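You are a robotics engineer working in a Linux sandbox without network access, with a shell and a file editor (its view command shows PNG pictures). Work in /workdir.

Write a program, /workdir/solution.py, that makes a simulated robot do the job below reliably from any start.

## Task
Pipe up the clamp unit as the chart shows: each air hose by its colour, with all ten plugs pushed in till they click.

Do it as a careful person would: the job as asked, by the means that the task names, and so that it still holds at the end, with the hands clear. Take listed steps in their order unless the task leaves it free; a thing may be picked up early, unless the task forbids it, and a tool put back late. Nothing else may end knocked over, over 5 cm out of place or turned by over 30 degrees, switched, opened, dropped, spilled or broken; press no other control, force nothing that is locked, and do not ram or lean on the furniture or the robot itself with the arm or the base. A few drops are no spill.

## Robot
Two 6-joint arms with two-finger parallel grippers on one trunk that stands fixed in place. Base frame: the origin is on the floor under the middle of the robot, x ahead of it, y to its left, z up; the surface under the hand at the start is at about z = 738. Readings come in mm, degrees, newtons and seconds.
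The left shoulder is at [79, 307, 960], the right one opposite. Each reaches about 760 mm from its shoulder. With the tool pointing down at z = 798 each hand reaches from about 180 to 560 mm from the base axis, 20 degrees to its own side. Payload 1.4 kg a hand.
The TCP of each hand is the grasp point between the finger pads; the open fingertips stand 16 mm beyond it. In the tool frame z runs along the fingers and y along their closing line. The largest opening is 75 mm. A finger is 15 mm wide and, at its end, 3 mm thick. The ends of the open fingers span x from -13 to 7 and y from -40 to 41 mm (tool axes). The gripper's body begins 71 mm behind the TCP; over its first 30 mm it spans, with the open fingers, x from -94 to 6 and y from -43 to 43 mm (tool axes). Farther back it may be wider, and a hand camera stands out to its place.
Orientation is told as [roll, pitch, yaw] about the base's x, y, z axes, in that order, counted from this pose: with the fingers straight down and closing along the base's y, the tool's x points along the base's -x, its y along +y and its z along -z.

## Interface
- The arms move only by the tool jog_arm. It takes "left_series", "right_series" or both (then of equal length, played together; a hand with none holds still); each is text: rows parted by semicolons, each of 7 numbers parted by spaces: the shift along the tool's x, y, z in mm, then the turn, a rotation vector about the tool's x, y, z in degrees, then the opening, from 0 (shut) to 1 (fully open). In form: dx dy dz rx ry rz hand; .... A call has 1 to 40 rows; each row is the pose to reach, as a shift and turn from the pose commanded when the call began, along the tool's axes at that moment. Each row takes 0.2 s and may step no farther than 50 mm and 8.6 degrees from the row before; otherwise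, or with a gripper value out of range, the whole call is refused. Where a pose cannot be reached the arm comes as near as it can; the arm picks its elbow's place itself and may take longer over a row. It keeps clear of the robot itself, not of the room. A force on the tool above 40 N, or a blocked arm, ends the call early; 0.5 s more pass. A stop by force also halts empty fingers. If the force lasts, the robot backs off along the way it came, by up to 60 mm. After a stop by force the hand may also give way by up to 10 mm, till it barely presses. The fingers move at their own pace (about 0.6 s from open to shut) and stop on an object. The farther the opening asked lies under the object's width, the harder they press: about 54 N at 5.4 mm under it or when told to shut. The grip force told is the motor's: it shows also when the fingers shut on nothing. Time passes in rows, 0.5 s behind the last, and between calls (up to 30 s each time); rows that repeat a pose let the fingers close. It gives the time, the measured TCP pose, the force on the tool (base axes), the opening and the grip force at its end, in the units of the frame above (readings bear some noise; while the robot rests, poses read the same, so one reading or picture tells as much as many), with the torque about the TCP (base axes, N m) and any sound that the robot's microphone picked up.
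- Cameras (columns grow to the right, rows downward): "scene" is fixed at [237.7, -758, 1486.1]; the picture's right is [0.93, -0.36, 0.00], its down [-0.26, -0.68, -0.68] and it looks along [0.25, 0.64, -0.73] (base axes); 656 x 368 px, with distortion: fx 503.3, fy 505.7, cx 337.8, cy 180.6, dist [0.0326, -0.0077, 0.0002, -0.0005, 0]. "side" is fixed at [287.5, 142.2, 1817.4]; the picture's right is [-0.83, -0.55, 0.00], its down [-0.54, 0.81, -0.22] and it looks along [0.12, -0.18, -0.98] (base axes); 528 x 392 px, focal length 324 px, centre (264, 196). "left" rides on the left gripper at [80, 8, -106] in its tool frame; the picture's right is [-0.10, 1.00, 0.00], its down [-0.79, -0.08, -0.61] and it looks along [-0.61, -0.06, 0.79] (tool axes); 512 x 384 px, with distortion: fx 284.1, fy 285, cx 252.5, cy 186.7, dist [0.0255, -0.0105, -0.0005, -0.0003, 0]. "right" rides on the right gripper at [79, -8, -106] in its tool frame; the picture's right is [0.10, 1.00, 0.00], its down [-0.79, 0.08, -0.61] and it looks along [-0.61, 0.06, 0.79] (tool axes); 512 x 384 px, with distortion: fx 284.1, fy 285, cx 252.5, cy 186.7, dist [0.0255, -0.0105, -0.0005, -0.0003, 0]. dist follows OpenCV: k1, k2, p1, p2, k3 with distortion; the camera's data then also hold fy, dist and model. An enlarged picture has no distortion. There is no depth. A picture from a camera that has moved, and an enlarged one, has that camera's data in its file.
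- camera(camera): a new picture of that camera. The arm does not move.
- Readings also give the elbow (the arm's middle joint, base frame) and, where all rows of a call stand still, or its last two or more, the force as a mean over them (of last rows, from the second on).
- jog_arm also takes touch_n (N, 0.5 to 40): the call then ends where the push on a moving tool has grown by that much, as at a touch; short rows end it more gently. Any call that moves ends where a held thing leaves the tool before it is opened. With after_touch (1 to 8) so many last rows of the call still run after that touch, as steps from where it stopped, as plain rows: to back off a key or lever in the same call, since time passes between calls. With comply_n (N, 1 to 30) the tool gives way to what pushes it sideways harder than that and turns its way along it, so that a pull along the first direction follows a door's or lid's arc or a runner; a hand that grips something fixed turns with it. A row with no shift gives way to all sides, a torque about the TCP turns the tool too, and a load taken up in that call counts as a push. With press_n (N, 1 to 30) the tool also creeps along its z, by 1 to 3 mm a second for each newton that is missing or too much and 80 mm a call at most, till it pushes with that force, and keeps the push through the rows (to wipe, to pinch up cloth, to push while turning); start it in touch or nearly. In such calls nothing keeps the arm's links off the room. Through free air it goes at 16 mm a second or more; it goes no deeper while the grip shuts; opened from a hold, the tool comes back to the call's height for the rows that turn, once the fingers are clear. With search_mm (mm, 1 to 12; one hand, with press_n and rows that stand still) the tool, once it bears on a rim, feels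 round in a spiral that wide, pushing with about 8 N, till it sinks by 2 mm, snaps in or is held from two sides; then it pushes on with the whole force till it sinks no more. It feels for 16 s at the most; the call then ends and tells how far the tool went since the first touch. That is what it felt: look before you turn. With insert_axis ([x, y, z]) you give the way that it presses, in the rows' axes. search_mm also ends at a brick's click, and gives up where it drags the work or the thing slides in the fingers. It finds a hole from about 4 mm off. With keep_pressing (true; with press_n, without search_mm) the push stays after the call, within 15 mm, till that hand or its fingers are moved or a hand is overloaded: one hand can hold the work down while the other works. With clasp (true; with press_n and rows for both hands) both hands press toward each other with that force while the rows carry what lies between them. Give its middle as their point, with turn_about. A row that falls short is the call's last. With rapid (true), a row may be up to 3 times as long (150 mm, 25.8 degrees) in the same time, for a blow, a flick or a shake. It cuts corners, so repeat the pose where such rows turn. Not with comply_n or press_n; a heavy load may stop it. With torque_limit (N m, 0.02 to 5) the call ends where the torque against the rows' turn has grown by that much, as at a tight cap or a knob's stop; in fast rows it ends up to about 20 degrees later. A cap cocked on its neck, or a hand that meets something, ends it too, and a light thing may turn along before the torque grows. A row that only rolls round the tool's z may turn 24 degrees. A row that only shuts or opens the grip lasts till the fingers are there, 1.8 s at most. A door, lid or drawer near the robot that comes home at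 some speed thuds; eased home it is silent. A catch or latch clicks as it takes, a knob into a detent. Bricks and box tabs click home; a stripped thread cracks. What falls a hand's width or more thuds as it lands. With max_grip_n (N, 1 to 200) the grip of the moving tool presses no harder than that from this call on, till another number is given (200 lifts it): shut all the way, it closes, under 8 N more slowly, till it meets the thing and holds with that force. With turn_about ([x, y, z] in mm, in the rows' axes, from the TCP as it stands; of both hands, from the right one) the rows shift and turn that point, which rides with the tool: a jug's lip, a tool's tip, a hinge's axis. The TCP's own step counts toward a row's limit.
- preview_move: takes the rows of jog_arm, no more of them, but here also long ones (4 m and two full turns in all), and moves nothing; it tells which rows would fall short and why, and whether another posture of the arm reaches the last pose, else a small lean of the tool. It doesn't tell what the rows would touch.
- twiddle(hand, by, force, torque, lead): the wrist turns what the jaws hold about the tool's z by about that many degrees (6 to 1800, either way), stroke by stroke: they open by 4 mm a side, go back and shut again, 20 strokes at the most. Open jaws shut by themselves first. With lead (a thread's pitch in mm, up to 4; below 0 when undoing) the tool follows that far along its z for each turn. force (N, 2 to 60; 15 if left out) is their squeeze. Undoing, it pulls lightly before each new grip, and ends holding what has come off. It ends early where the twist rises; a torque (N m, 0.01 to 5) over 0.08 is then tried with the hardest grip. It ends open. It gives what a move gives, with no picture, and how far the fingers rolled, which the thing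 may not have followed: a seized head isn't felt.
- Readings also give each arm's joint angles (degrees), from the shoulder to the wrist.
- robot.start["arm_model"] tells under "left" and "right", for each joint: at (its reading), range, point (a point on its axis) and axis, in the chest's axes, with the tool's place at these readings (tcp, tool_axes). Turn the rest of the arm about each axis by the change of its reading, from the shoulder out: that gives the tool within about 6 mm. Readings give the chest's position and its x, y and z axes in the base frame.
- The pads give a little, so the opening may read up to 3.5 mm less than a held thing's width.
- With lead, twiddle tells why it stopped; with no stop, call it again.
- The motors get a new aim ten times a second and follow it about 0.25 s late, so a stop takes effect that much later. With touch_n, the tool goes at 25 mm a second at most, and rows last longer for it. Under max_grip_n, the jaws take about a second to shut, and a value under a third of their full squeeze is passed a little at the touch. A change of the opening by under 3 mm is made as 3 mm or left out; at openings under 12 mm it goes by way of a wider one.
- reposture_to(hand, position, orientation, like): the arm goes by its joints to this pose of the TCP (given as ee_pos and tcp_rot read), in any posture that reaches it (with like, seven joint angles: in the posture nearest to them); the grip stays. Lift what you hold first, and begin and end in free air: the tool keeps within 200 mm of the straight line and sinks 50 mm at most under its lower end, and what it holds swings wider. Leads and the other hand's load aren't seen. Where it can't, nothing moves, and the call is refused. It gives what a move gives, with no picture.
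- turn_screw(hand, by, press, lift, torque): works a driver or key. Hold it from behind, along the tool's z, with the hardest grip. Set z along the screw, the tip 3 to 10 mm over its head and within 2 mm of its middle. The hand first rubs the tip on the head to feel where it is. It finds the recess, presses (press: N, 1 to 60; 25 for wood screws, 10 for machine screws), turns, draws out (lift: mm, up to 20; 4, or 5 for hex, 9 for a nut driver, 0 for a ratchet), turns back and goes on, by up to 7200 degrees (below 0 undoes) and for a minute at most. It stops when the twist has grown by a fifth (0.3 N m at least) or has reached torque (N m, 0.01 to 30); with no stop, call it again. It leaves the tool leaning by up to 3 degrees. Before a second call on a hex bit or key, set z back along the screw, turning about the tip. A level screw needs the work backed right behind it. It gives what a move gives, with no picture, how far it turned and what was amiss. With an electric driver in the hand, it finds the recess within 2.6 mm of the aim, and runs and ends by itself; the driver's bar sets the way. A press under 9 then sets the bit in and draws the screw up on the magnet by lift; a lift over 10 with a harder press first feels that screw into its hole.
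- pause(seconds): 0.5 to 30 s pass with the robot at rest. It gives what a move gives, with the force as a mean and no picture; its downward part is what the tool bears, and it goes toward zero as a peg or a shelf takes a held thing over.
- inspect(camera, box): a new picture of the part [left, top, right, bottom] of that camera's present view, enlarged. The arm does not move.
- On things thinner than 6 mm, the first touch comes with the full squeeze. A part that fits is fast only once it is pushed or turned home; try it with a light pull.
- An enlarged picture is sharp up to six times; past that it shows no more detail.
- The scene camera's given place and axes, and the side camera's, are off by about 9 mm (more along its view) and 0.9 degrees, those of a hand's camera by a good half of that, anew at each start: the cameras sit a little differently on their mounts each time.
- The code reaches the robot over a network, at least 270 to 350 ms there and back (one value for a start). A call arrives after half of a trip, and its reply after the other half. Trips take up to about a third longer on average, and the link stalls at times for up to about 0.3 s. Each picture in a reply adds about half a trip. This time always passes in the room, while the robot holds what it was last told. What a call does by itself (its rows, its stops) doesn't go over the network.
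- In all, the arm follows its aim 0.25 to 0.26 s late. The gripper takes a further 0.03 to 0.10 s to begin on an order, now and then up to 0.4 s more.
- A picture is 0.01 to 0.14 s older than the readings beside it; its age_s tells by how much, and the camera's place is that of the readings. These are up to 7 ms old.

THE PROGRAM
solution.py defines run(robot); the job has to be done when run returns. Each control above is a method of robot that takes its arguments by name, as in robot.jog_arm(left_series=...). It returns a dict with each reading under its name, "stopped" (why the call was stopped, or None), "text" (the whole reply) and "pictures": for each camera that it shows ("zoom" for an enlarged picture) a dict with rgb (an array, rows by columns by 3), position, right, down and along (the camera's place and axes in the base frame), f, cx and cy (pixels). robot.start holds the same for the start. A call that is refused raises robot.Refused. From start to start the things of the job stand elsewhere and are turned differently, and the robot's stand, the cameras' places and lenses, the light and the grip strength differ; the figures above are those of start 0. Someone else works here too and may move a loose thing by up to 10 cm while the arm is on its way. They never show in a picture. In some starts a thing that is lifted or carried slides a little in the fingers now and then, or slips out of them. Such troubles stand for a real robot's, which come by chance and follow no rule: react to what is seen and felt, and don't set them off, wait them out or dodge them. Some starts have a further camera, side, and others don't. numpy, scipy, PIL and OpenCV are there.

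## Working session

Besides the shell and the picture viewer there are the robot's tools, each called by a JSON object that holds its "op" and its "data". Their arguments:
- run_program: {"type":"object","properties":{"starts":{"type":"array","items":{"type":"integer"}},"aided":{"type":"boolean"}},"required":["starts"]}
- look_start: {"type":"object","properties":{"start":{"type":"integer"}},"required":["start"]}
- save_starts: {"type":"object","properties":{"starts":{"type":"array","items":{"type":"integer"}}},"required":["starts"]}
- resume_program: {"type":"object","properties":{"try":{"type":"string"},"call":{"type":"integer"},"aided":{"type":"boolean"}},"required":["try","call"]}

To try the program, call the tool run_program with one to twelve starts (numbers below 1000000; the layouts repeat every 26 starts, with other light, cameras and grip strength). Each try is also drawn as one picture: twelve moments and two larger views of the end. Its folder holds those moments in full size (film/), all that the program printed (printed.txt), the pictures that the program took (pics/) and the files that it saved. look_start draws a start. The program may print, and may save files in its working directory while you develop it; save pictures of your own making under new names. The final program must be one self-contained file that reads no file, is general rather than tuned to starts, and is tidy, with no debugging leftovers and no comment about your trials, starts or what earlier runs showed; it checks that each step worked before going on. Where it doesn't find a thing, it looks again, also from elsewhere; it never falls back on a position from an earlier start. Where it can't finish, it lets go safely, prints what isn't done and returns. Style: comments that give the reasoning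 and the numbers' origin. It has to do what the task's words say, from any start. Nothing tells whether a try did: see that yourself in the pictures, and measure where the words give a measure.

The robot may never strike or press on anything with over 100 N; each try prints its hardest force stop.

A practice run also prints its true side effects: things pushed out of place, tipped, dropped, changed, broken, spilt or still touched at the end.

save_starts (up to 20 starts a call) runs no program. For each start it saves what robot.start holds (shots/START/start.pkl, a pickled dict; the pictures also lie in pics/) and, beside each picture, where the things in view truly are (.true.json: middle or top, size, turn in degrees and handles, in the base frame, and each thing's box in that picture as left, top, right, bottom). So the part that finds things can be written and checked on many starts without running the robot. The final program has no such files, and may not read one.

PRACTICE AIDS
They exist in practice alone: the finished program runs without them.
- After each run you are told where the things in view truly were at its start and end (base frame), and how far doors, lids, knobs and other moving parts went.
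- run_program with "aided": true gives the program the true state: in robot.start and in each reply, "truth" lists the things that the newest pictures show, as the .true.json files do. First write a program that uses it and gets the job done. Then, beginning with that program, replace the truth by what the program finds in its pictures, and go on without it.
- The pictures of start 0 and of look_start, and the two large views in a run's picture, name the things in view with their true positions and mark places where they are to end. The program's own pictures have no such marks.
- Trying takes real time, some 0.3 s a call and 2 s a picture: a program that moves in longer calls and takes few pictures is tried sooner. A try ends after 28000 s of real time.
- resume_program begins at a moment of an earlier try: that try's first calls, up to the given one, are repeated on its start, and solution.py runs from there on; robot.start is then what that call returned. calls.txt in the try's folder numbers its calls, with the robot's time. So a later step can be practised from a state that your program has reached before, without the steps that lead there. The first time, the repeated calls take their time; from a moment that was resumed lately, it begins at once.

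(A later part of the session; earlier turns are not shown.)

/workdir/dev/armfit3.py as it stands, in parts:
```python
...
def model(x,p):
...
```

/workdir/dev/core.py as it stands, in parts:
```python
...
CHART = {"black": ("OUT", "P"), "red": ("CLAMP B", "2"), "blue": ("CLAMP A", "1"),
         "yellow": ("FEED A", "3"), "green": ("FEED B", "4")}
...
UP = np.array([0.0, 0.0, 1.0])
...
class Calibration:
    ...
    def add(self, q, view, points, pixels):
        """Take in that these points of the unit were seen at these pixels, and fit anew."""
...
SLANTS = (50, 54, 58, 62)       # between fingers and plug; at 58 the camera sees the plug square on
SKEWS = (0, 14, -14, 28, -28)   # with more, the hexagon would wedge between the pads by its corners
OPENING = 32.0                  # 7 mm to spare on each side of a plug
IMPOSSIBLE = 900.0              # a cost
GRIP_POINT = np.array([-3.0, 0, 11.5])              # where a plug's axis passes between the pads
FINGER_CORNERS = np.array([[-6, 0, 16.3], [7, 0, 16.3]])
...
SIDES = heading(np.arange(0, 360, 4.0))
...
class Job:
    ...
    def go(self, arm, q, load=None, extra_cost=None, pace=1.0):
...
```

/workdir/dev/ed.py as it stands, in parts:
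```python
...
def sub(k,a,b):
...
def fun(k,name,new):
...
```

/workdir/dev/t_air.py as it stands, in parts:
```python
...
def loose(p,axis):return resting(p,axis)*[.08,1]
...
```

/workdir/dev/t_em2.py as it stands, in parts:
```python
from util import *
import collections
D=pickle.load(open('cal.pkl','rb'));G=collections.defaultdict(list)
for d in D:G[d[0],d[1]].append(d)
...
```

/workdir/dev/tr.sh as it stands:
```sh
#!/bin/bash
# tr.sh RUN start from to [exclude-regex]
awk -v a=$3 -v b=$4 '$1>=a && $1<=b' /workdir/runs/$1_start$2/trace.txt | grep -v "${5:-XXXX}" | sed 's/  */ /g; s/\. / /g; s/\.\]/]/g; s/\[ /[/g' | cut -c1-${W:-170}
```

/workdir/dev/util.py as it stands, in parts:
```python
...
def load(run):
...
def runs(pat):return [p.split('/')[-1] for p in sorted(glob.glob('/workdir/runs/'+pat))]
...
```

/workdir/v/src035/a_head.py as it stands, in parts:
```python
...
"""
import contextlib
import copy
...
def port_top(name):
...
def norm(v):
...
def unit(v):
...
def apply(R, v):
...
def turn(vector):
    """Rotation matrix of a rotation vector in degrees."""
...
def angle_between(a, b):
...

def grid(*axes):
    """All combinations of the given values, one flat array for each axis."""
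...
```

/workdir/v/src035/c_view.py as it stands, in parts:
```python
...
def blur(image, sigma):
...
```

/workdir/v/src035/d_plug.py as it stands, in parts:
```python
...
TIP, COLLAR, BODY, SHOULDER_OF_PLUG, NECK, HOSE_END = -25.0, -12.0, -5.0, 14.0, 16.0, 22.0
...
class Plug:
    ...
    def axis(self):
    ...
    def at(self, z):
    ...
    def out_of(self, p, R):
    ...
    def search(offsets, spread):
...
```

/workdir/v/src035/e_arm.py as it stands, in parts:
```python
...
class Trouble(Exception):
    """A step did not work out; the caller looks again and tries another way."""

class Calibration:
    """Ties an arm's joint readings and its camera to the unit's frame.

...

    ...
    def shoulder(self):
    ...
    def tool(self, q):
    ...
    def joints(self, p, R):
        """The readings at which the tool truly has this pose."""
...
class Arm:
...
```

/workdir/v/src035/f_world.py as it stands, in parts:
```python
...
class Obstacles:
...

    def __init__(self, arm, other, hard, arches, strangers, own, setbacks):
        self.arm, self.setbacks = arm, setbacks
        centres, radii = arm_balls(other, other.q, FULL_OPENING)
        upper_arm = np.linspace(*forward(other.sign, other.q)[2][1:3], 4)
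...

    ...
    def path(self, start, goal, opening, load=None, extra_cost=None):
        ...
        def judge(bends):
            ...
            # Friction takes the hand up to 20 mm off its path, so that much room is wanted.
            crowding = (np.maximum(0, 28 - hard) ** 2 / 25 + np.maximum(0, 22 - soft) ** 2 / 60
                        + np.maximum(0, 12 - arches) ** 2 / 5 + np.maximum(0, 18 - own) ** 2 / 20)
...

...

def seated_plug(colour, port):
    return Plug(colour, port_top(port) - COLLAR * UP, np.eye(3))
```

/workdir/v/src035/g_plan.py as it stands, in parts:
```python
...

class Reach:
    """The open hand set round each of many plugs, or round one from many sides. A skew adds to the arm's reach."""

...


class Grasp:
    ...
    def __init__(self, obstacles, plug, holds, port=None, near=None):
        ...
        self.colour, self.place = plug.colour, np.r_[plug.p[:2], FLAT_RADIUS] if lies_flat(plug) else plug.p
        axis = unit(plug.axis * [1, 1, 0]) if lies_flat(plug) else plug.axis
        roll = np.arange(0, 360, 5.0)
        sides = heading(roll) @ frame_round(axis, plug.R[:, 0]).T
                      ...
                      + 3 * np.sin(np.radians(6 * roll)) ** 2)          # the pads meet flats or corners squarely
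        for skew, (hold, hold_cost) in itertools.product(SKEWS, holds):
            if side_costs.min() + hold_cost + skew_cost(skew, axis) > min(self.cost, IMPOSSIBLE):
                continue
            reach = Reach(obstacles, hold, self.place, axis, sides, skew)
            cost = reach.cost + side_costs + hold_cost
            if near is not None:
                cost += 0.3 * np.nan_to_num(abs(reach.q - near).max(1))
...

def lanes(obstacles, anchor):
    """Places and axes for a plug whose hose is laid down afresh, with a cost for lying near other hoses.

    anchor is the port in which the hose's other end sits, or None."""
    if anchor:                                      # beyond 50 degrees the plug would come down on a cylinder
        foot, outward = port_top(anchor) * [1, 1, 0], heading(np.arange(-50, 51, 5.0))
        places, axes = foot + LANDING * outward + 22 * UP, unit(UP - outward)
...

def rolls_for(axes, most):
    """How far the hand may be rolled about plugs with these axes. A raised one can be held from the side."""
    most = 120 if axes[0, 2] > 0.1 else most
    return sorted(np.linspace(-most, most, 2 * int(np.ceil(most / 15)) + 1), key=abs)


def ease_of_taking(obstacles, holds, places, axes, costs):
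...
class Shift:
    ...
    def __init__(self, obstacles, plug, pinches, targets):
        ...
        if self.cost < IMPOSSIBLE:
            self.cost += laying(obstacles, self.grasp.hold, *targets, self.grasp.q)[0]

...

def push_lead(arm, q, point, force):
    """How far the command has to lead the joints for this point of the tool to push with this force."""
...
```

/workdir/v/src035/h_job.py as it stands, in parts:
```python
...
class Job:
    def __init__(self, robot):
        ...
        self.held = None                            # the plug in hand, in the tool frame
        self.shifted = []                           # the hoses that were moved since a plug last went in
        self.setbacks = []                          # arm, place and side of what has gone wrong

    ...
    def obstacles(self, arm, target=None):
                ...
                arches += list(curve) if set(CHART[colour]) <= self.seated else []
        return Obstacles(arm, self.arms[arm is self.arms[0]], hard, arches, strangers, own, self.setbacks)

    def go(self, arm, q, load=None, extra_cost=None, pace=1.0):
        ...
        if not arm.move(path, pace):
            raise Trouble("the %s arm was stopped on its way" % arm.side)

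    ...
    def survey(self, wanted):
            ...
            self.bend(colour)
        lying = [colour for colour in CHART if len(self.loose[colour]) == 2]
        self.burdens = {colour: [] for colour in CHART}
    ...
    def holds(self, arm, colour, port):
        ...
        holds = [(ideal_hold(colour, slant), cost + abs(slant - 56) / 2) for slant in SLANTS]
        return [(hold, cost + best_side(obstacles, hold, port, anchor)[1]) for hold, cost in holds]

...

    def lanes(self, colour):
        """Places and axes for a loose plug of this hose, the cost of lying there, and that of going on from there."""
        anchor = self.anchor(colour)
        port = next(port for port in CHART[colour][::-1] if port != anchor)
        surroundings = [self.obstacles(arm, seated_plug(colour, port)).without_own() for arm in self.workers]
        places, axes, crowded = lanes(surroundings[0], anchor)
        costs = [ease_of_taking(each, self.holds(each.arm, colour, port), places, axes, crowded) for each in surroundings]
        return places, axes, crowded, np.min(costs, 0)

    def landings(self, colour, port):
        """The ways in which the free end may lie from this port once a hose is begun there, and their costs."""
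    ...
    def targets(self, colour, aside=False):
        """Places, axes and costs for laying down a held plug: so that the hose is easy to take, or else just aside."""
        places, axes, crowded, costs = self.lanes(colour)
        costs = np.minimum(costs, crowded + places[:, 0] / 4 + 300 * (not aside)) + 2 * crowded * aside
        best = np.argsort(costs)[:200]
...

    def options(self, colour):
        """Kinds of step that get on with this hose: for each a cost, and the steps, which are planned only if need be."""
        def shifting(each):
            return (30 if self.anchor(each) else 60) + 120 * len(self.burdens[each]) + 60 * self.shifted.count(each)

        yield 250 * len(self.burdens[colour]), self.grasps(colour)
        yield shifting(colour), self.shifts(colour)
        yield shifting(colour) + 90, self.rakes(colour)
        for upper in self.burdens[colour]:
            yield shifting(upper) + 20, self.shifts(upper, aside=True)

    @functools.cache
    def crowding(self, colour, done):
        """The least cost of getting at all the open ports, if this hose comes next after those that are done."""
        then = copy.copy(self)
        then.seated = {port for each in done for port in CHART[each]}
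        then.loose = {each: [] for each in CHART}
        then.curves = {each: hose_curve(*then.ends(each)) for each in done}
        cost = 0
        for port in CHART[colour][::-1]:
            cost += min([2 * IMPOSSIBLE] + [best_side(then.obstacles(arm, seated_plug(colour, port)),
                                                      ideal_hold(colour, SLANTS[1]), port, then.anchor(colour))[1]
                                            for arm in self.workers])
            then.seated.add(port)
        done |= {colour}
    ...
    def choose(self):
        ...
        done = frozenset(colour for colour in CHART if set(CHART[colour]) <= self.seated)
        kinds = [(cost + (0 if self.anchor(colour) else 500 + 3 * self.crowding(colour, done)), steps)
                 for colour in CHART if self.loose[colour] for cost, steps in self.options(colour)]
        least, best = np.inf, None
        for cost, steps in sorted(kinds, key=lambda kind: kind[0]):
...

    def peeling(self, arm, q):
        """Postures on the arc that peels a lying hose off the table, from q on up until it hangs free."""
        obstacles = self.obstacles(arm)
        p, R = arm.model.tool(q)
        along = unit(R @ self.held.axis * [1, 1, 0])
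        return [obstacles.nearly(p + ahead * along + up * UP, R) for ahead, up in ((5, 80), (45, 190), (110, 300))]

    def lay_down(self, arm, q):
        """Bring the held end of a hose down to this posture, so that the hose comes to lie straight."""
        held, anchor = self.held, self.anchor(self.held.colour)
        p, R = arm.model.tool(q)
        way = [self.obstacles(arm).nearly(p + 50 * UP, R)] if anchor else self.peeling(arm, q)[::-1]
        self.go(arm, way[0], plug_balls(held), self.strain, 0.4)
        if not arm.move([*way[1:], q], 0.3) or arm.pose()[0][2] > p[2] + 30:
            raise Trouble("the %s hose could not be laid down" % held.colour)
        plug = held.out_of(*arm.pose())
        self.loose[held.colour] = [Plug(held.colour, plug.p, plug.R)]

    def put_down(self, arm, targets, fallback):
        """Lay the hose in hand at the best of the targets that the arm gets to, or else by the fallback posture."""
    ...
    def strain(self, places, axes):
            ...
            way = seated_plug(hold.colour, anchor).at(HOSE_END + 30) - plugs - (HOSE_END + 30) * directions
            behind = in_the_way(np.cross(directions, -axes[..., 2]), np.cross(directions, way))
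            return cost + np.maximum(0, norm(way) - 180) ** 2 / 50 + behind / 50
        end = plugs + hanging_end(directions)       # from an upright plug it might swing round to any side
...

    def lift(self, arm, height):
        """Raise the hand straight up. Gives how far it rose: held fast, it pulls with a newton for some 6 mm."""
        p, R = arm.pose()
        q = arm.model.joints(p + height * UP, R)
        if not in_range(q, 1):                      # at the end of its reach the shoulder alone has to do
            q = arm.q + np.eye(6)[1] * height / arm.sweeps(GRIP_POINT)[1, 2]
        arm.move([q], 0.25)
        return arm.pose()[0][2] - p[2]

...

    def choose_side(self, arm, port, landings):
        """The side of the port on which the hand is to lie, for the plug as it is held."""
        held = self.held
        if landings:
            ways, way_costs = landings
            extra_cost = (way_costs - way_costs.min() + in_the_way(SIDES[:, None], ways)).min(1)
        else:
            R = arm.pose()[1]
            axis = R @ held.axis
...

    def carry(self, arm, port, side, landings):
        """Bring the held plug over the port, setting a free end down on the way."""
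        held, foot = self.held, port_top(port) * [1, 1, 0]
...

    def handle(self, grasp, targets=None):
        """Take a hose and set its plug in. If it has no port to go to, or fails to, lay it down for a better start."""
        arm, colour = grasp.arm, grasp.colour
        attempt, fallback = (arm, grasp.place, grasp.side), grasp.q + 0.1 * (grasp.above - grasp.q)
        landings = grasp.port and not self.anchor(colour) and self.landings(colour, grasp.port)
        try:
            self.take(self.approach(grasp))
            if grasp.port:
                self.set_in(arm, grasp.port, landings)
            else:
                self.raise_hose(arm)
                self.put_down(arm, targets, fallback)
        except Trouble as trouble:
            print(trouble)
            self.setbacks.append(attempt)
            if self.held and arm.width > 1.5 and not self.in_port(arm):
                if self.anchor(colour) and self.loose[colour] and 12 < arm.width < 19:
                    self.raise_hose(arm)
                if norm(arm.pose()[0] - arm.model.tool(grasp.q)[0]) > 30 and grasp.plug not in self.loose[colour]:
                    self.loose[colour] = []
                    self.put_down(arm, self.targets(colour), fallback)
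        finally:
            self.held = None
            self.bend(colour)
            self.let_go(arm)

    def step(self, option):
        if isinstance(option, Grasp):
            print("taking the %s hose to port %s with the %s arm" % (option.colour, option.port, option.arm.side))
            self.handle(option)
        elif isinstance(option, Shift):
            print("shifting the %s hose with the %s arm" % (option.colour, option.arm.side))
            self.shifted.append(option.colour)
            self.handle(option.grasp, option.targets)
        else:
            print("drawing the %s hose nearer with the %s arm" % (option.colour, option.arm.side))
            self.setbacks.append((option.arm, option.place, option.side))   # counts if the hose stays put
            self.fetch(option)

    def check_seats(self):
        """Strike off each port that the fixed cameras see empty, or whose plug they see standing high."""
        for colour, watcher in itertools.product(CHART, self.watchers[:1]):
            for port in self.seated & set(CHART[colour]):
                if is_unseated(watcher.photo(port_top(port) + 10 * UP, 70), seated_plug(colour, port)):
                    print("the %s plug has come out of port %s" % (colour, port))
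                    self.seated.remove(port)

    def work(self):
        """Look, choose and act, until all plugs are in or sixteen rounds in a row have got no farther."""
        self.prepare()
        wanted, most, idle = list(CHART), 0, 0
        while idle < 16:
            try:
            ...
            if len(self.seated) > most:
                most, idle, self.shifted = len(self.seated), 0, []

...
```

```bash
cd /workdir/dev; cat > t.py <<'EOF'
from util import *
import re
az=lambda v:np.degrees(np.arctan2(v[1],v[0]))
D={}
for run in runs('035_*'):
    L=open('../runs/%s/trace.txt'%run).read().split('\n');PH,K=load(run)
    for l in L:
        m=re.search(r'carried (.*) side (\S+) aim (\S+)',l)
        if not m:continue
        n=int(l.split()[0]);port=m[1];c=next(c for c in CHART if port in CHART[c]);j=next(j for j in K['jobs'] if j['n']>n)
        v=j['loose'][c][0].p-port_top(port);nb={'1':'CLAMP B','2':'OUT','4':'FEED A','3':'OUT'}.get(port) in j['seated']
        D.setdefault((port,nb),[]).append('%s/%s>%.0f'%(m[2],m[3],az(v)))
for k in sorted(D):print(k,' '.join(D[k]))
EOF
python3 t.py; W=150 ./tr.sh 035 2 257 285 "creep\|press\| port \["; W=120 ./tr.sh 035 4 415 436 "creep\|press\| port \["; grep -n "def refit" -A14 ../src/d_plug.py
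```

```text
('1', False) 84/10>-8 76/-15>-21 44/-30>-48
('1', True) 160/-10>22 128/50>42 156/-10>21 156/-10>25 152/50>37 148/50>50 104/-10>-0 100/-10>18 -172/50>37
('2', False) -40/50>60 -68/20>53 -60/50>60
('2', True) 164/10>14 124/50>15 148/10>3 -172/15>22 144/50>21 148/50>35 144/50>1 152/50>32 144/50>41
('3', False) 152/-30>-26 56/-35>-46
('3', True) -168/-50>-50 164/-50>-68 -100/-25>26 -108/-35>16 -88/-15>35 -120/-45>12 -96/-15>-12 168/-50>-26
('4', False) -52/20>45
('4', True) -160/-50>-64 156/-50>-36 -108/-45>-34 -108/10>-4 -88/10>16 -116/-50>-22 -100/10>-17 -124/-50>-19
('FEED A', False) -108/-35>21
('FEED B', False) -136/-15>13 96/-15>-20
('P', False) 156/-15>-20 -132/40>37 -32/40>52 148/0>-2 152/25>19 140/45>33 144/45>16 -52/25>53 140/35>35 -88/25>31 -144/45>38 -72/20>50
257 466 choose cost 14/14 op 38 [-3 0.1 11.5] [31 65 67 58 120 -74] [254 188 8] sl 58 h 2 {'blue': ['red']}
257 466 ## taking the yellow hose to port 3 with the left arm
259 482 move go<approach<handle 1 l [32 63 62 65 119 -72] [260 169 56] err [5.3 -2.6 -2 ]
260 482 look #154 p[254.3 186.6 9 ] tilt 90 az 92 s0.85 in tool [-34.5 8.1 -12.6]
261 486 move approach<handle<step 1 l [31 64 65 62 119 -73] [256 174 38] err [1.9 -2.6 3 ]
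263 486 look #156 p[254.6 189.3 8.6] tilt 90 az 92 s0.86 in tool [-17.4 2.3 -10 ]
265 490 look #157 p[254.7 189.4 9 ] tilt 90 az 92 s0.87 in tool [-0 -2.5 -0.8]
267 492 hold #158 [0.6 0.1 -3.3] slant 59.7 y 0.1 s0.81 w17.0
268 499 ## !call 268 jog_arm {'heard': 'thud'}
268 499 move raise_hose<set_in<handle 3 l [45 35 64 79 118 -73] [202 82 255] err [-1.9 -0.5 -2.2]
270 499 hold #160 [0.3 0.1 -3.3] slant 59.8 y 0.1 s0.77 w17.0
272 517 move go<carry<set_in 3 l [43 42 60 65 24 -32] [70 -125 259] err [1.6 1.9 -1.4]
274 527 move go<carry<set_in 3 l [43 42 90 53 28 -45] [20 -69 121] err [-0.2 1.7 -0.6]
276 534 move go<carry<set_in 3 l [42 24 120 27 32 -81] [8 -35 102] err [1.6 2 -2.2]
277 534 carried 3 side 56 aim -35
278 534 hold #164 [0.3 0 -3.4] slant 60.5 y 0.1 s0.79 w17.0
279 538 move enter<set_in<handle 1 l [42 27 122 22 31 -81] [6 -34 80] err [0 2.7 -1.6]
280 538 hold #165 [0 0 -3.4] slant 60.4 y 0.1 s0.76 w17.0
282 542 hold #166 [0 0 -3.4] slant 60.5 y 0.1 s0.76 w17.0
284 546 hold #167 [0 0 -3.3] slant 60.3 y 0.1 s0.76 w17.0
415 767 choose cost 111/111 op 43 [-3.8 -4 13 ] [23 80 35 47 122 -109] [195 240 8] sl 62 h 3 {}
415 767 ## taking the blue hose to port 1 with the left arm
417 788 move go<approach<handle 3 l [24 71 42 48 122 -108] [185 224 63] err [0.5 -2.5 3.6]
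418 788 look #247 p[196.8 237.2 7.3] tilt 90 az 87 s0.96 in tool [-43.6 10.9 -9.4]
419 792 move approach<handle<step 1 l [23 76 39 46 122 -109] [194 225 41] err [2.1 -2.2 5 ]
421 792 look #249 p[197.5 240.9 7.3] tilt 90 az 87 s0.95 in tool [-20.3 11 -10.8]
423 795 look #250 p[198.1 240.6 8.3] tilt 90 az 87 s0.96 in tool [-14.9 1.9 -6.1]
425 798 look #251 p[197.3 240.1 6.9] tilt 90 az 87 s0.94 in tool [-4.5 7 -3.8]
427 802 look #252 p[197.3 236.7 7.9] tilt 90 az 87 s0.95 in tool [-19.9 13.4 -3.1]
429 805 look #253 p[197.5 236.9 8.2] tilt 90 az 87 s0.96 in tool [-11.8 2.2 -2.6]
431 808 look #254 p[197.5 236.7 7.9] tilt 90 az 87 s0.95 in tool [-3.2 4.8 -2 ]
432 810 ## the fingers do not hold the blue plug: they are 0.0 mm apart
435 815 move let_go<handle<step 1 l [24 70 45 46 122 -110] [186 220 63] err [-0 0.1 -5.8]
436 818 move withdraw<park<work 1 l [21 69 43 49 121 -109] [192 249 85] err [-1.2 1.7 -6.8]
248:def refit(view, plug, prior):
249-    """Find again a plug that should be within a few millimetres of the given pose."""
250-    rough = rough_fit(view, plug.colour, np.tile(plug.p, (30, 1)), np.tile(plug.axis, (30, 1)), 2.5, prior)
251-    rough.R = frame_round(rough.axis, plug.R[:, 0])
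252-    return fine_fit(view, [rough, plug], prior)
253-
254-
255-def measure(view, colour, expected=None):
256-    """A loose plug in an enlarged picture: where it is expected, or else anywhere; at rest, or else in the air."""
257-    def afloat(p, axis):
258-        return resting(p, axis) * np.where(p[..., 2:] > FLAT_RADIUS, [0.06, 1], 1)
259-
260-    fits = []
261-    if expected:
262-        fits.append(refit(view, expected, afloat if resting(expected.p, expected.axis)[0] > 2 else resting))
```

```bash
cd /workdir/dev; cat > e.py <<'EOF'
from ed import *
sub('a','''def grid(*axes):''','''def bearing(directions, reference):
    """The angle from the reference to each direction as seen from above, between -180 and 180."""
    return np.degrees(np.arctan2(np.cross(reference, directions)[..., 2], (reference * directions)[..., :2].sum(-1)))


def grid(*axes):''')
sub('f','''    def __init__(self, arm, other, hard, arches, strangers, own, setbacks):
        self.arm, self.setbacks = arm, setbacks
''','''    def __init__(self, arm, other, hard, arches, strangers, own, anchor, setbacks):
        self.arm, self.setbacks = arm, setbacks
        self.anchor = anchor                        # the port in which the hose in hand already sits, or None
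''')
sub('g','''class Reach:''','''def winding(obstacles, hold, now, then):
    """A cost for going from one pose to another, each given by the plug's place and axis and the hand's side.

    A hand that comes within some 70 degrees of a begun hose's way draws it taut over its body, and beyond
    that it winds the hose round itself. Nor can it go round by the far side: the wrist does not roll so far."""
    if not obstacles.anchor:
        return 0
    anchor = port_top(obstacles.anchor)
    middle = hold.axis[0] * (anchor - obstacles.arm.model.shoulder())
    hand, later = (bearing(apply(turn(unit(np.cross(axes, UP)) * angle_between(axes, UP)[..., None]), sides), middle)
                   for _, axes, sides in (now, then))
    angle = (hand - bearing(anchor - now[0], middle)) % 360 + later - hand - bearing(anchor - then[0], anchor - now[0])
    return 1.5 * np.maximum(0, abs(angle - 180) - 102) ** 2


def onward(obstacles, hold, costs, port, places, axes, sides):
    """The cost of going on from each of these grasps. With a port to go to, costs holds one for each of the SIDES."""
    if port is None:
        return costs
    now = [each[..., None, :] for each in (places, axes, sides)]
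    return (costs + winding(obstacles, hold, now, (port_top(port), UP, SIDES))).min(-1)


class Reach:''')
sub('g','''        axis = unit(plug.axis * [1, 1, 0]) if lies_flat(plug) else plug.axis
''','''        self.axis = axis = unit(plug.axis * [1, 1, 0]) if lies_flat(plug) else plug.axis
''')
sub('g','''        for skew, (hold, hold_cost) in itertools.product(SKEWS, holds):
            if side_costs.min() + hold_cost + skew_cost(skew, axis) > min(self.cost, IMPOSSIBLE):
                continue
            reach = Reach(obstacles, hold, self.place, axis, sides, skew)
            cost = reach.cost + side_costs + hold_cost
''','''        holds = [(hold, side_costs + onward(obstacles, hold, costs, port, self.place, axis, sides))
                 for hold, costs in holds]
        for skew, (hold, costs) in itertools.product(SKEWS, holds):
            if costs.min() + skew_cost(skew, axis) > min(self.cost, IMPOSSIBLE):
                continue
            reach = Reach(obstacles, hold, self.place, axis, sides, skew)
            cost = reach.cost + costs
''')
fun('g','ease_of_taking','''
def ease_of_taking(obstacles, holds, port, places, axes, costs):
    """Adds to each lane's cost that of taking the plug from there. Lanes that cannot be among the best are left out."""
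    hold, hold_costs = min(holds[2:], key=lambda each: each[1].min())
    lane, roll = grid(range(len(costs)), rolls_for(axes, 10))
    totals, lane = np.full(len(costs), np.inf), lane.astype(int)
    places, axes = places[lane], axes[lane]
    sides = from_above(axes, roll)
    costs = (costs[lane] + onward(obstacles, hold, hold_costs, port, places, axes, sides)
             + obstacles.bad_luck(places, sides))
    for skew in SKEWS:
        rows = costs + skew_cost(skew, axes[0]) < np.minimum(totals[lane], min(totals.min() + 60, IMPOSSIBLE))
        if rows.any():
            reach = Reach(obstacles, hold, places[rows], axes[rows], sides[rows], skew)
            # The plug will lie some 10 mm off, so the elbow should keep some reach in store.
            stretch = np.maximum(0, 55 - np.nan_to_num(reach.q[:, 2])) ** 2 / 20
            np.minimum.at(totals, lane[rows], costs[rows] + reach.cost + stretch)
    return totals
''')
fun('g','rolls_for','''
def rolls_for(axes, most):
    """How far the hand may be rolled about plugs with these axes. A raised one can be held from the side."""
    most = 120 if axes[0, 2] > 0.1 else most
    return np.linspace(-most, most, 2 * int(np.ceil(most / 15)) + 1)
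''')
fun('g','laying','''
def laying(obstacles, grasp, hold, places, axes, costs):
    """Cost and posture of the best way to lay a plug, which this grasp has taken, at one of these places."""
    options = []
    for roll in rolls_for(axes, 42):
        sides = from_above(axes, roll)
        q = obstacles.arm.model.joints(*tool_for(hold, places + (4 + min(abs(roll), 40) / 8) * UP, axes, sides))
        cost = (costs + obstacles.without_own().unease(q, OPENING) / 2 + obstacles.bad_luck(places, sides)
                + winding(obstacles, hold, (grasp.place, grasp.axis, grasp.side), (places, axes, sides))
                + min(abs(roll), 40) / 5 + np.nan_to_num(abs(q - grasp.q)[:, 5]) / 20)
        options.append((cost.min(), q[cost.argmin()]))
    return min(options, key=lambda option: option[0])
''')
sub('g','laying(obstacles, self.grasp.hold, *targets, self.grasp.q)','laying(obstacles, self.grasp, self.grasp.hold, *targets)')
fun('g','in_the_way','')
fun('g','best_side','''
def setting(obstacles, held, port):
    """The cost of setting this plug into the port with the hand on each of the SIDES."""
    arm = obstacles.arm
    p, R = tool_for(held, seated_plug(held.colour, port).p, UP, SIDES)
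    q = arm.model.joints(p, R)
    cost = obstacles.unease(q, OPENING) + 0.3 * obstacles.unease(arm.model.joints(p + 40 * UP, R), OPENING)
    valid = cost < IMPOSSIBLE
    q = q[valid]
    lead, room = bear_down(arm, q, held, 28)        # a plug takes up to 25 N
    cost[valid] += (300 * np.maximum(0, 4 - bear_down(arm, q, held, 28, 0.15)[1]) + 2 * np.maximum(0, 10 - room)
                    + 100 * np.maximum(0, overreach(arm, q, q + lead) - 1) ** 2)
    return np.where(cost < IMPOSSIBLE, cost + obstacles.bad_luck(port_top(port), SIDES), np.inf)
''')
sub('g','''def push_lead(''','''class Restart:
    """Giving up a begun hose whose free end is not to be had: its plug will be pulled out and set in afresh."""

    def __init__(self, colour):
        self.colour, self.cost = colour, 0


def push_lead(''')
# ---- job
sub('h','hard, arches, strangers, own, self.setbacks)','hard, arches, strangers, own,\n                         target and self.anchor(target.colour), self.setbacks)')
sub('h','''        self.shifted = []                           # the hoses that were moved since a plug last went in
''','''        self.tries = collections.Counter()          # steps since a plug last went in, by kind and colour
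''')
sub('a','import contextlib','import collections\nimport contextlib')
fun('h','holds','''
    def holds(self, colour, port, extra_cost=0):
        """The least cost of setting a plug into this port, and for each arm the holds, with what they cost beyond it."""
        holds, costs = [ideal_hold(colour, slant) for slant in SLANTS], []
        for arm in self.workers:
            obstacles = self.obstacles(arm, seated_plug(colour, port))
            # A hose is best begun by an arm that can set its free end down near the other port.
            far = max(0, norm(port_top(CHART[colour][0]) - arm.model.shoulder()) - 520) * (not obstacles.anchor)
            costs.append([setting(obstacles, hold, port) + extra_cost + far / 3 + abs(slant - 56) / 2
                          for slant, hold in zip(SLANTS, holds)])
        least = min(np.min(costs), 2 * IMPOSSIBLE)
        return least, {arm: list(zip(holds, np.array(each) - least)) for arm, each in zip(self.workers, costs)}
''')
fun('h','grasps','''
    def open_port(self, colour):
        """A hose begins at the manifold, for from there its free end comes to rest on the open table."""
        return next(port for port in CHART[colour][::-1] if port not in self.seated)

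    def standing(self, colour):
        """Plugs that stand in a port without counting as home. No other end of their hose may be lifted."""
        return [plug for plug in self.loose[colour] if stands_in_port(plug)]

    def grasps(self, colour):
        port = self.open_port(colour)
        extra_cost = 0 if self.anchor(colour) else self.landings(colour)[1]
        for arm, holds in self.holds(colour, port, extra_cost)[1].items():
            for plug in self.standing(colour) or self.loose[colour]:
                yield Grasp(self.obstacles(arm, plug), plug, holds, port)
''')
fun('h','lanes','''
    def lanes(self, colour):
        """The least cost of the next port; places and axes for its plug; the costs of lying there and of going on."""
        port = self.open_port(colour)
        least, holds = self.holds(colour, port)
        surroundings = [self.obstacles(arm, seated_plug(colour, port)).without_own() for arm in self.workers]
        places, axes, crowded = lanes(surroundings[0])
        costs = [ease_of_taking(each, holds[each.arm], port, places, axes, crowded) for each in surroundings]
        return least, places, axes, crowded, np.min(costs, 0)
''')
sub('g','''def lanes(obstacles, anchor):
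    """Places and axes for a plug whose hose is laid down afresh, with a cost for lying near other hoses.

    anchor is the port in which the hose's other end sits, or None."""
    if anchor:                                      # beyond 50 degrees the plug would come down on a cylinder
        foot, outward = port_top(anchor) * [1, 1, 0],''','''def lanes(obstacles):
    """Places and axes for a plug whose hose is laid down afresh, with a cost for lying near other hoses."""
    if obstacles.anchor:                            # beyond 50 degrees the plug would come down on a cylinder
        foot, outward = port_top(obstacles.anchor) * [1, 1, 0],''')
fun('h','landings','''
    def landings(self, colour):
        """The least cost of finishing a hose once it is begun. Then, for the hand on each of the SIDES of the first
        port, what it costs beyond that and the way in which the free end is best set down."""
        port, then = self.open_port(colour), copy.copy(self)
        then.seated, then.loose = self.seated | {port}, {**self.loose, colour: []}
        least, places, _, crowded, costs = then.lanes(colour)
        ways = unit((places - port_top(port)) * [1, 1, 0])
        detour = angle_between(ways, port_top(then.open_port(colour)) - port_top(port))
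        # The end comes down some 10 degrees off the aim, and from a bad place it can be shifted.
        costs = blur(np.minimum(costs, crowded + 150 + min(costs.min(), IMPOSSIBLE)), 2).ravel() + detour / 3
        # The hose runs between the fingers, which turn it at least 120 degrees away from the hand.
        costs = costs + np.maximum(0, 120 - angle_between(SIDES[:, None], ways)) ** 2 / 5
        return least + costs.min(), costs.min(1) - costs.min(), ways[costs.argmin(1)]
''')
sub('h','        places, axes, crowded, costs = self.lanes(colour)\n','        _, places, axes, crowded, costs = self.lanes(colour)\n')
fun('h','options','''
    def options(self, colour):
        """Kinds of step that get on with this hose: for each a cost, and the steps, which are planned only if need be."""
        def shifting(each):
            return (30 if self.anchor(each) else 60) + 120 * len(self.burdens[each]) + 60 * self.tries[Shift, each]

        if self.anchor(colour):
            yield 480 - 70 * (self.tries[Shift, colour] + self.tries[Grasp, colour]), [Restart(colour)]
        if self.loose[colour]:
            yield 250 * len(self.burdens[colour]), self.grasps(colour)
        if self.loose[colour] and not self.standing(colour):
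            yield shifting(colour), self.shifts(colour)
            yield shifting(colour) + 90, self.rakes(colour)
        for upper in self.burdens[colour]:
            yield shifting(upper) + 20, self.shifts(upper, aside=True)
''')
fun('h','crowding','''
    def crowding(self, colour, done):
        """The least cost of getting at all the open ports, if this hose comes next after those that are done."""
        then = copy.copy(self)
        then.seated = {port for each in done for port in CHART[each]}
        then.loose = {each: [] for each in CHART}
        then.curves = {each: hose_curve(*then.ends(each)) for each in done}
        later, extra_cost, _ = then.landings(colour)
        cost = then.holds(colour, then.open_port(colour), extra_cost)[0] + later
        done |= {colour}
        return cost + min((self.crowding(each, done) for each in CHART if each not in done), default=0)
''')
sub('h','''        kinds = [(cost + (0 if self.anchor(colour) else 500 + 3 * self.crowding(colour, done)), steps)
                 for colour in CHART if self.loose[colour] for cost, steps in self.options(colour)]
''','''        ranks = {colour: 0 if self.anchor(colour) or self.standing(colour) else 500 + 3 * self.crowding(colour, done)
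                 for colour in CHART if colour not in done}
        kinds = [(rank + cost, steps) for colour, rank in ranks.items() for cost, steps in self.options(colour)]
''')
sub('h','''        lying = [colour for colour in CHART if len(self.loose[colour]) == 2]''','''        lying = [colour for colour in CHART if len(self.loose[colour]) == 2 and not self.standing(colour)]''')
sub('f','''def seated_plug(colour, port):''','''def stands_in_port(plug):
    return plug.axis[2] > 0.9 and any(norm(plug.at(TIP + 4) - port_top(port)) < 12 for port in CHART[plug.colour])


def seated_plug(colour, port):''')
fun('h','peeling','''
    def peeling(self, arm, q):
        """Postures on the arc that lifts a hose from q on, until it hangs free or, if begun, passes over the arches."""
        obstacles = self.obstacles(arm)
        p, R = arm.model.tool(q)
        along = R @ self.held.axis * [1, 1, 0]
        arc = ((10, 50), (100, 140)) if self.anchor(self.held.colour) else ((5, 80), (45, 190), (110, 300))
        return [obstacles.nearly(p + ahead * along + up * UP, R) for ahead, up in arc]
''')
fun('h','lay_down','''
    def lay_down(self, arm, q):
        """Bring the held end of a hose down to this posture, so that the hose comes to lie straight."""
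        held, way = self.held, self.peeling(arm, q)[::-1]
        self.go(arm, way[0], plug_balls(held), self.strain, 0.4)
        if not arm.move([*way[1:], q], 0.3) or arm.pose()[0][2] > arm.model.tool(q)[0][2] + 30:
            raise Trouble("the %s hose could not be laid down" % held.colour)
        plug = held.out_of(*arm.pose())
        self.loose[held.colour] = [Plug(held.colour, plug.p, plug.R)]
''')
fun('h','put_down','''
    def put_down(self, grasp, targets):
        """Lay the hose in hand at the best of the targets that the arm gets to, or else back where it was taken."""
        arm = grasp.arm
        for _ in range(3):
            cost, q = laying(self.obstacles(arm, grasp.plug), grasp, self.held, *targets)
            if cost > IMPOSSIBLE:
                break
            try:
                return self.lay_down(arm, q)
            except Caught:
                raise
            except Trouble as trouble:
                print(trouble)
                plug = self.held.out_of(*arm.model.tool(q))
                self.setbacks += 2 * [(arm, plug.p, plug.R[:, 0])]
        return self.lay_down(arm, grasp.q + 0.1 * (grasp.above - grasp.q))
''')
sub('e','''class Calibration:''','''class Caught(Trouble):
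    """The hand is held fast or has run into something: it had better let go than try again."""


class Calibration:''')
sub('h','raise Trouble("the %s arm was stopped on its way"','raise Caught("the %s arm was stopped on its way"')
fun('h','raise_hose','''
    def pull_out(self, arm):
        """Draw the held plug out of the port in which it may stand, no harder than it takes."""
        if stands_in_port(self.held.out_of(*arm.pose())):
            self.lift(arm, 50)
        for k, force in enumerate(range(10, 35, 4)):
            if not stands_in_port(self.held.out_of(*arm.pose())):
                return
            self.press(arm, -force, 0.4 * (-1) ** k)
        self.press(arm, 0)
        raise Caught("the %s plug sticks in its port" % self.held.colour)

    def raise_hose(self, arm, high):
        """Lift what has been taken: a little, or clear of all other hoses."""
        colour = self.held.colour
        self.pull_out(arm)
        self.loose[colour] = []
        self.bend(colour)
        way = self.peeling(arm, arm.q)
        for part in (way[:1], way[1:])[:1 + high]:  # held fast, the hand pulls with a newton for some 6 mm
            if not arm.move(part, 0.3) or norm(arm.pose()[0] - arm.model.tool(part[-1])[0]) > 33:
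                raise Caught("the %s hose does not come up" % colour)
        if arm.width < 1.5:
            raise Trouble("the fingers have lost the %s hose" % colour)
''')
fun('h','lift','''
    def lift(self, arm, height):
        p, R = arm.pose()
        q = arm.model.joints(p + height * UP, R)
        if not in_range(q, 1):                      # at the end of its reach the shoulder alone has to do
            q = arm.q + np.eye(6)[1] * height / arm.sweeps(GRIP_POINT)[1, 2]
        arm.move([q], 0.25)
''')
sub('h','''            behind = in_the_way(np.cross(directions, -axes[..., 2]), np.cross(directions, way))
            return cost + np.maximum(0, norm(way) - 180) ** 2 / 50 + behind / 50''','''            apart = angle_between(np.cross(directions, -axes[..., 2]), np.cross(directions, way))
            return cost + np.maximum(0, norm(way) - 180) ** 2 / 50 + np.maximum(0, 80 - apart) ** 2 / 50''')
fun('h','choose_side','''
    def choose_side(self, grasp, extra_cost):
        """Which of the SIDES of the port the hand is to lie on, for the plug as it is held."""
        held, port = self.held, grasp.port
        obstacles = self.obstacles(grasp.arm, seated_plug(held.colour, port))
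        wound = winding(obstacles, held, (grasp.place, grasp.axis, grasp.side), (port_top(port), UP, SIDES))
        cost = np.where(wound < IMPOSSIBLE, setting(obstacles, held, port) + wound + extra_cost, np.inf)
        if np.isinf(cost.min()) or ((FINGER_CORNERS - held.p) @ held.axis).min() < COLLAR:
            raise Trouble("the %s plug cannot be set in as it is held" % held.colour)
        return cost.argmin()
''')
sub('h','''    def carry(self, arm, port, side, landings):
        """Bring the held plug over the port, setting a free end down on the way."""''','''    def carry(self, arm, port, side, way):
        """Bring the held plug over the port. If a way is given, the free end is first set down that way from it."""''')
sub('h','''        if landings:
            # The end has to bear on the table before the plug is turned upright, or the hose would swing round.
            ways, way_costs = landings
            way = ways[(way_costs + in_the_way(side, ways)).argmin()]
''','''        if way is not None:
            # The end has to bear on the table before the plug is turned upright, or the hose would swing round.
''')
fun('h','set_in','''
    def set_in(self, grasp):
        """Take the held plug to its port and push it home, from another side if need be."""
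        arm, colour, port = grasp.arm, grasp.colour, grasp.port
        _, extra_cost, ways = (0, 0, None) if self.anchor(colour) else self.landings(colour)
        self.choose_side(grasp, extra_cost)         # a hold that is of no use is best given up before the lift
        self.raise_hose(arm, high=ways is not None)
        for _ in range(3):
            self.check_hold(arm)
            k = self.choose_side(grasp, extra_cost)
            try:
                self.carry(arm, port, SIDES[k], None if ways is None or self.loose[colour] else ways[k])
                self.enter(arm, port, SIDES[k])
                self.push(arm, port)
                self.seated.add(port)
                return
            except Trouble as trouble:
                self.setbacks.append((arm, port_top(port), SIDES[k]))
                if isinstance(trouble, Caught):
                    raise
                print(trouble)
                self.pull_out(arm)
        raise Trouble("the %s plug does not go into port %s" % (colour, port))
''')
fun('h','in_port','')
fun('h','handle','''
    def handle(self, grasp, targets=None):
        """Take a hose and set its plug in. If it has no port to go to, or fails to, lay it down for a better start."""
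        arm, colour, attempt = grasp.arm, grasp.colour, (grasp.arm, grasp.place, grasp.side)
        try:
            grasp = self.approach(grasp)
            self.take(grasp)
            if grasp.port:
                self.set_in(grasp)
            else:
                self.raise_hose(arm, high=True)
                self.put_down(grasp, targets)
        except Trouble as trouble:
            print(trouble)
            self.setbacks.append(attempt)
            lifted = self.held and arm.width > 1.5 and grasp.plug not in self.loose[colour]
            if lifted and grasp.port and not isinstance(trouble, Caught):
                self.loose[colour] = []
                self.put_down(grasp, self.targets(colour))
        finally:
            self.held = None
            self.bend(colour)
            self.let_go(arm)
''')
fun('h','step','''
    def step(self, option):
        colour = option.colour
        self.tries[type(option), colour] += 1
        if isinstance(option, Grasp):
            print("taking the %s hose to port %s with the %s arm" % (colour, option.port, option.arm.side))
            self.handle(option)
        elif isinstance(option, Shift):
            print("shifting the %s hose with the %s arm" % (colour, option.arm.side))
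            self.handle(option.grasp, option.targets)
        elif isinstance(option, Rake):
            print("drawing the %s hose nearer with the %s arm" % (colour, option.arm.side))
            self.setbacks.append((option.arm, option.place, option.side))   # counts if the hose stays put
            self.fetch(option)
        else:
            print("beginning the %s hose afresh" % colour)
            port = self.anchor(colour)
            self.seated.remove(port)
            self.loose[colour].append(seated_plug(colour, port))
            self.tries.clear()
''')
sub('h','''                most, idle, self.shifted = len(self.seated), 0, []''','''                most, idle = len(self.seated), 0
                self.tries.clear()''')
sub('h','while idle < 16:','while idle < 24:')
sub('h','or sixteen rounds in a row','or 24 rounds in a row')
sub('f','return Plug(colour, port_top(port) - COLLAR * UP, np.eye(3))','return Plug(colour, port_top(port) - COLLAR * UP, np.eye(3), 1.0)')
EOF
python3 e.py; cd ..; python3 build.py; grep -n "^class Plug" -A28 src/d_plug.py; grep -n "^def resting" -A12 src/d_plug.py
```

```text
12:class Plug:
13-    def __init__(self, colour, p, R, score=0.0):
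14-        self.colour, self.p, self.R, self.score = colour, p, R, score
15-
16-    @property
17-    def axis(self):
18-        return self.R[:, 2]
19-
20-    def at(self, z):
21-        return self.p + np.multiply.outer(z, self.axis)
22-
23-    def into(self, p, R):
24-        """The same plug told in the frame with this origin and these axes."""
25-        return Plug(self.colour, (self.p - p) @ R, R.T @ self.R, self.score)
26-
27-    def out_of(self, p, R):
28-        return Plug(self.colour, p + R @ self.p, R @ self.R, self.score)
29-
30-
31-def frame_round(axis, towards):
32-    """Axes with the given z, and x as near to the other direction as can be."""
33-    z = unit(axis)
34-    y = unit(np.cross(z, towards))
35-    return np.stack([np.cross(y, z), y, np.broadcast_to(z, y.shape)], -1)
36-
37-
38-def tint(view, colour):
39-    """For each pixel, from 0 to 1, how far it has this colour."""
40-    if colour not in view.tints:
199:def resting(p, axis):
200-    """Prior of a loose plug: it mostly rests on the table or leans on the chart, and never tip upwards."""
201-    rise = axis[..., 2]
202-    flank = FLAT_RADIUS * np.sqrt(np.maximum(1 - rise ** 2, 0))
203-    lowest = p[..., 2] + np.minimum.reduce([TIP * rise - flank / 3, COLLAR * rise - flank, NECK * rise - flank])
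204-    on_table = lowest / np.where(lowest > 0, 5, 1.5)
205-    on_chart = 3 + abs((p - [CHART_FOOT, 0, 0]) @ CHART_NORMAL) / 10
206-    return np.stack([np.minimum(on_table, on_chart), np.minimum(rise, 0) / 0.3], -1)
207-
208-
209-def all_directions(count):
210-    """Unit vectors spread evenly from straight up to a little under the level."""
211-    height = np.linspace(0.99, -0.25, count)
```

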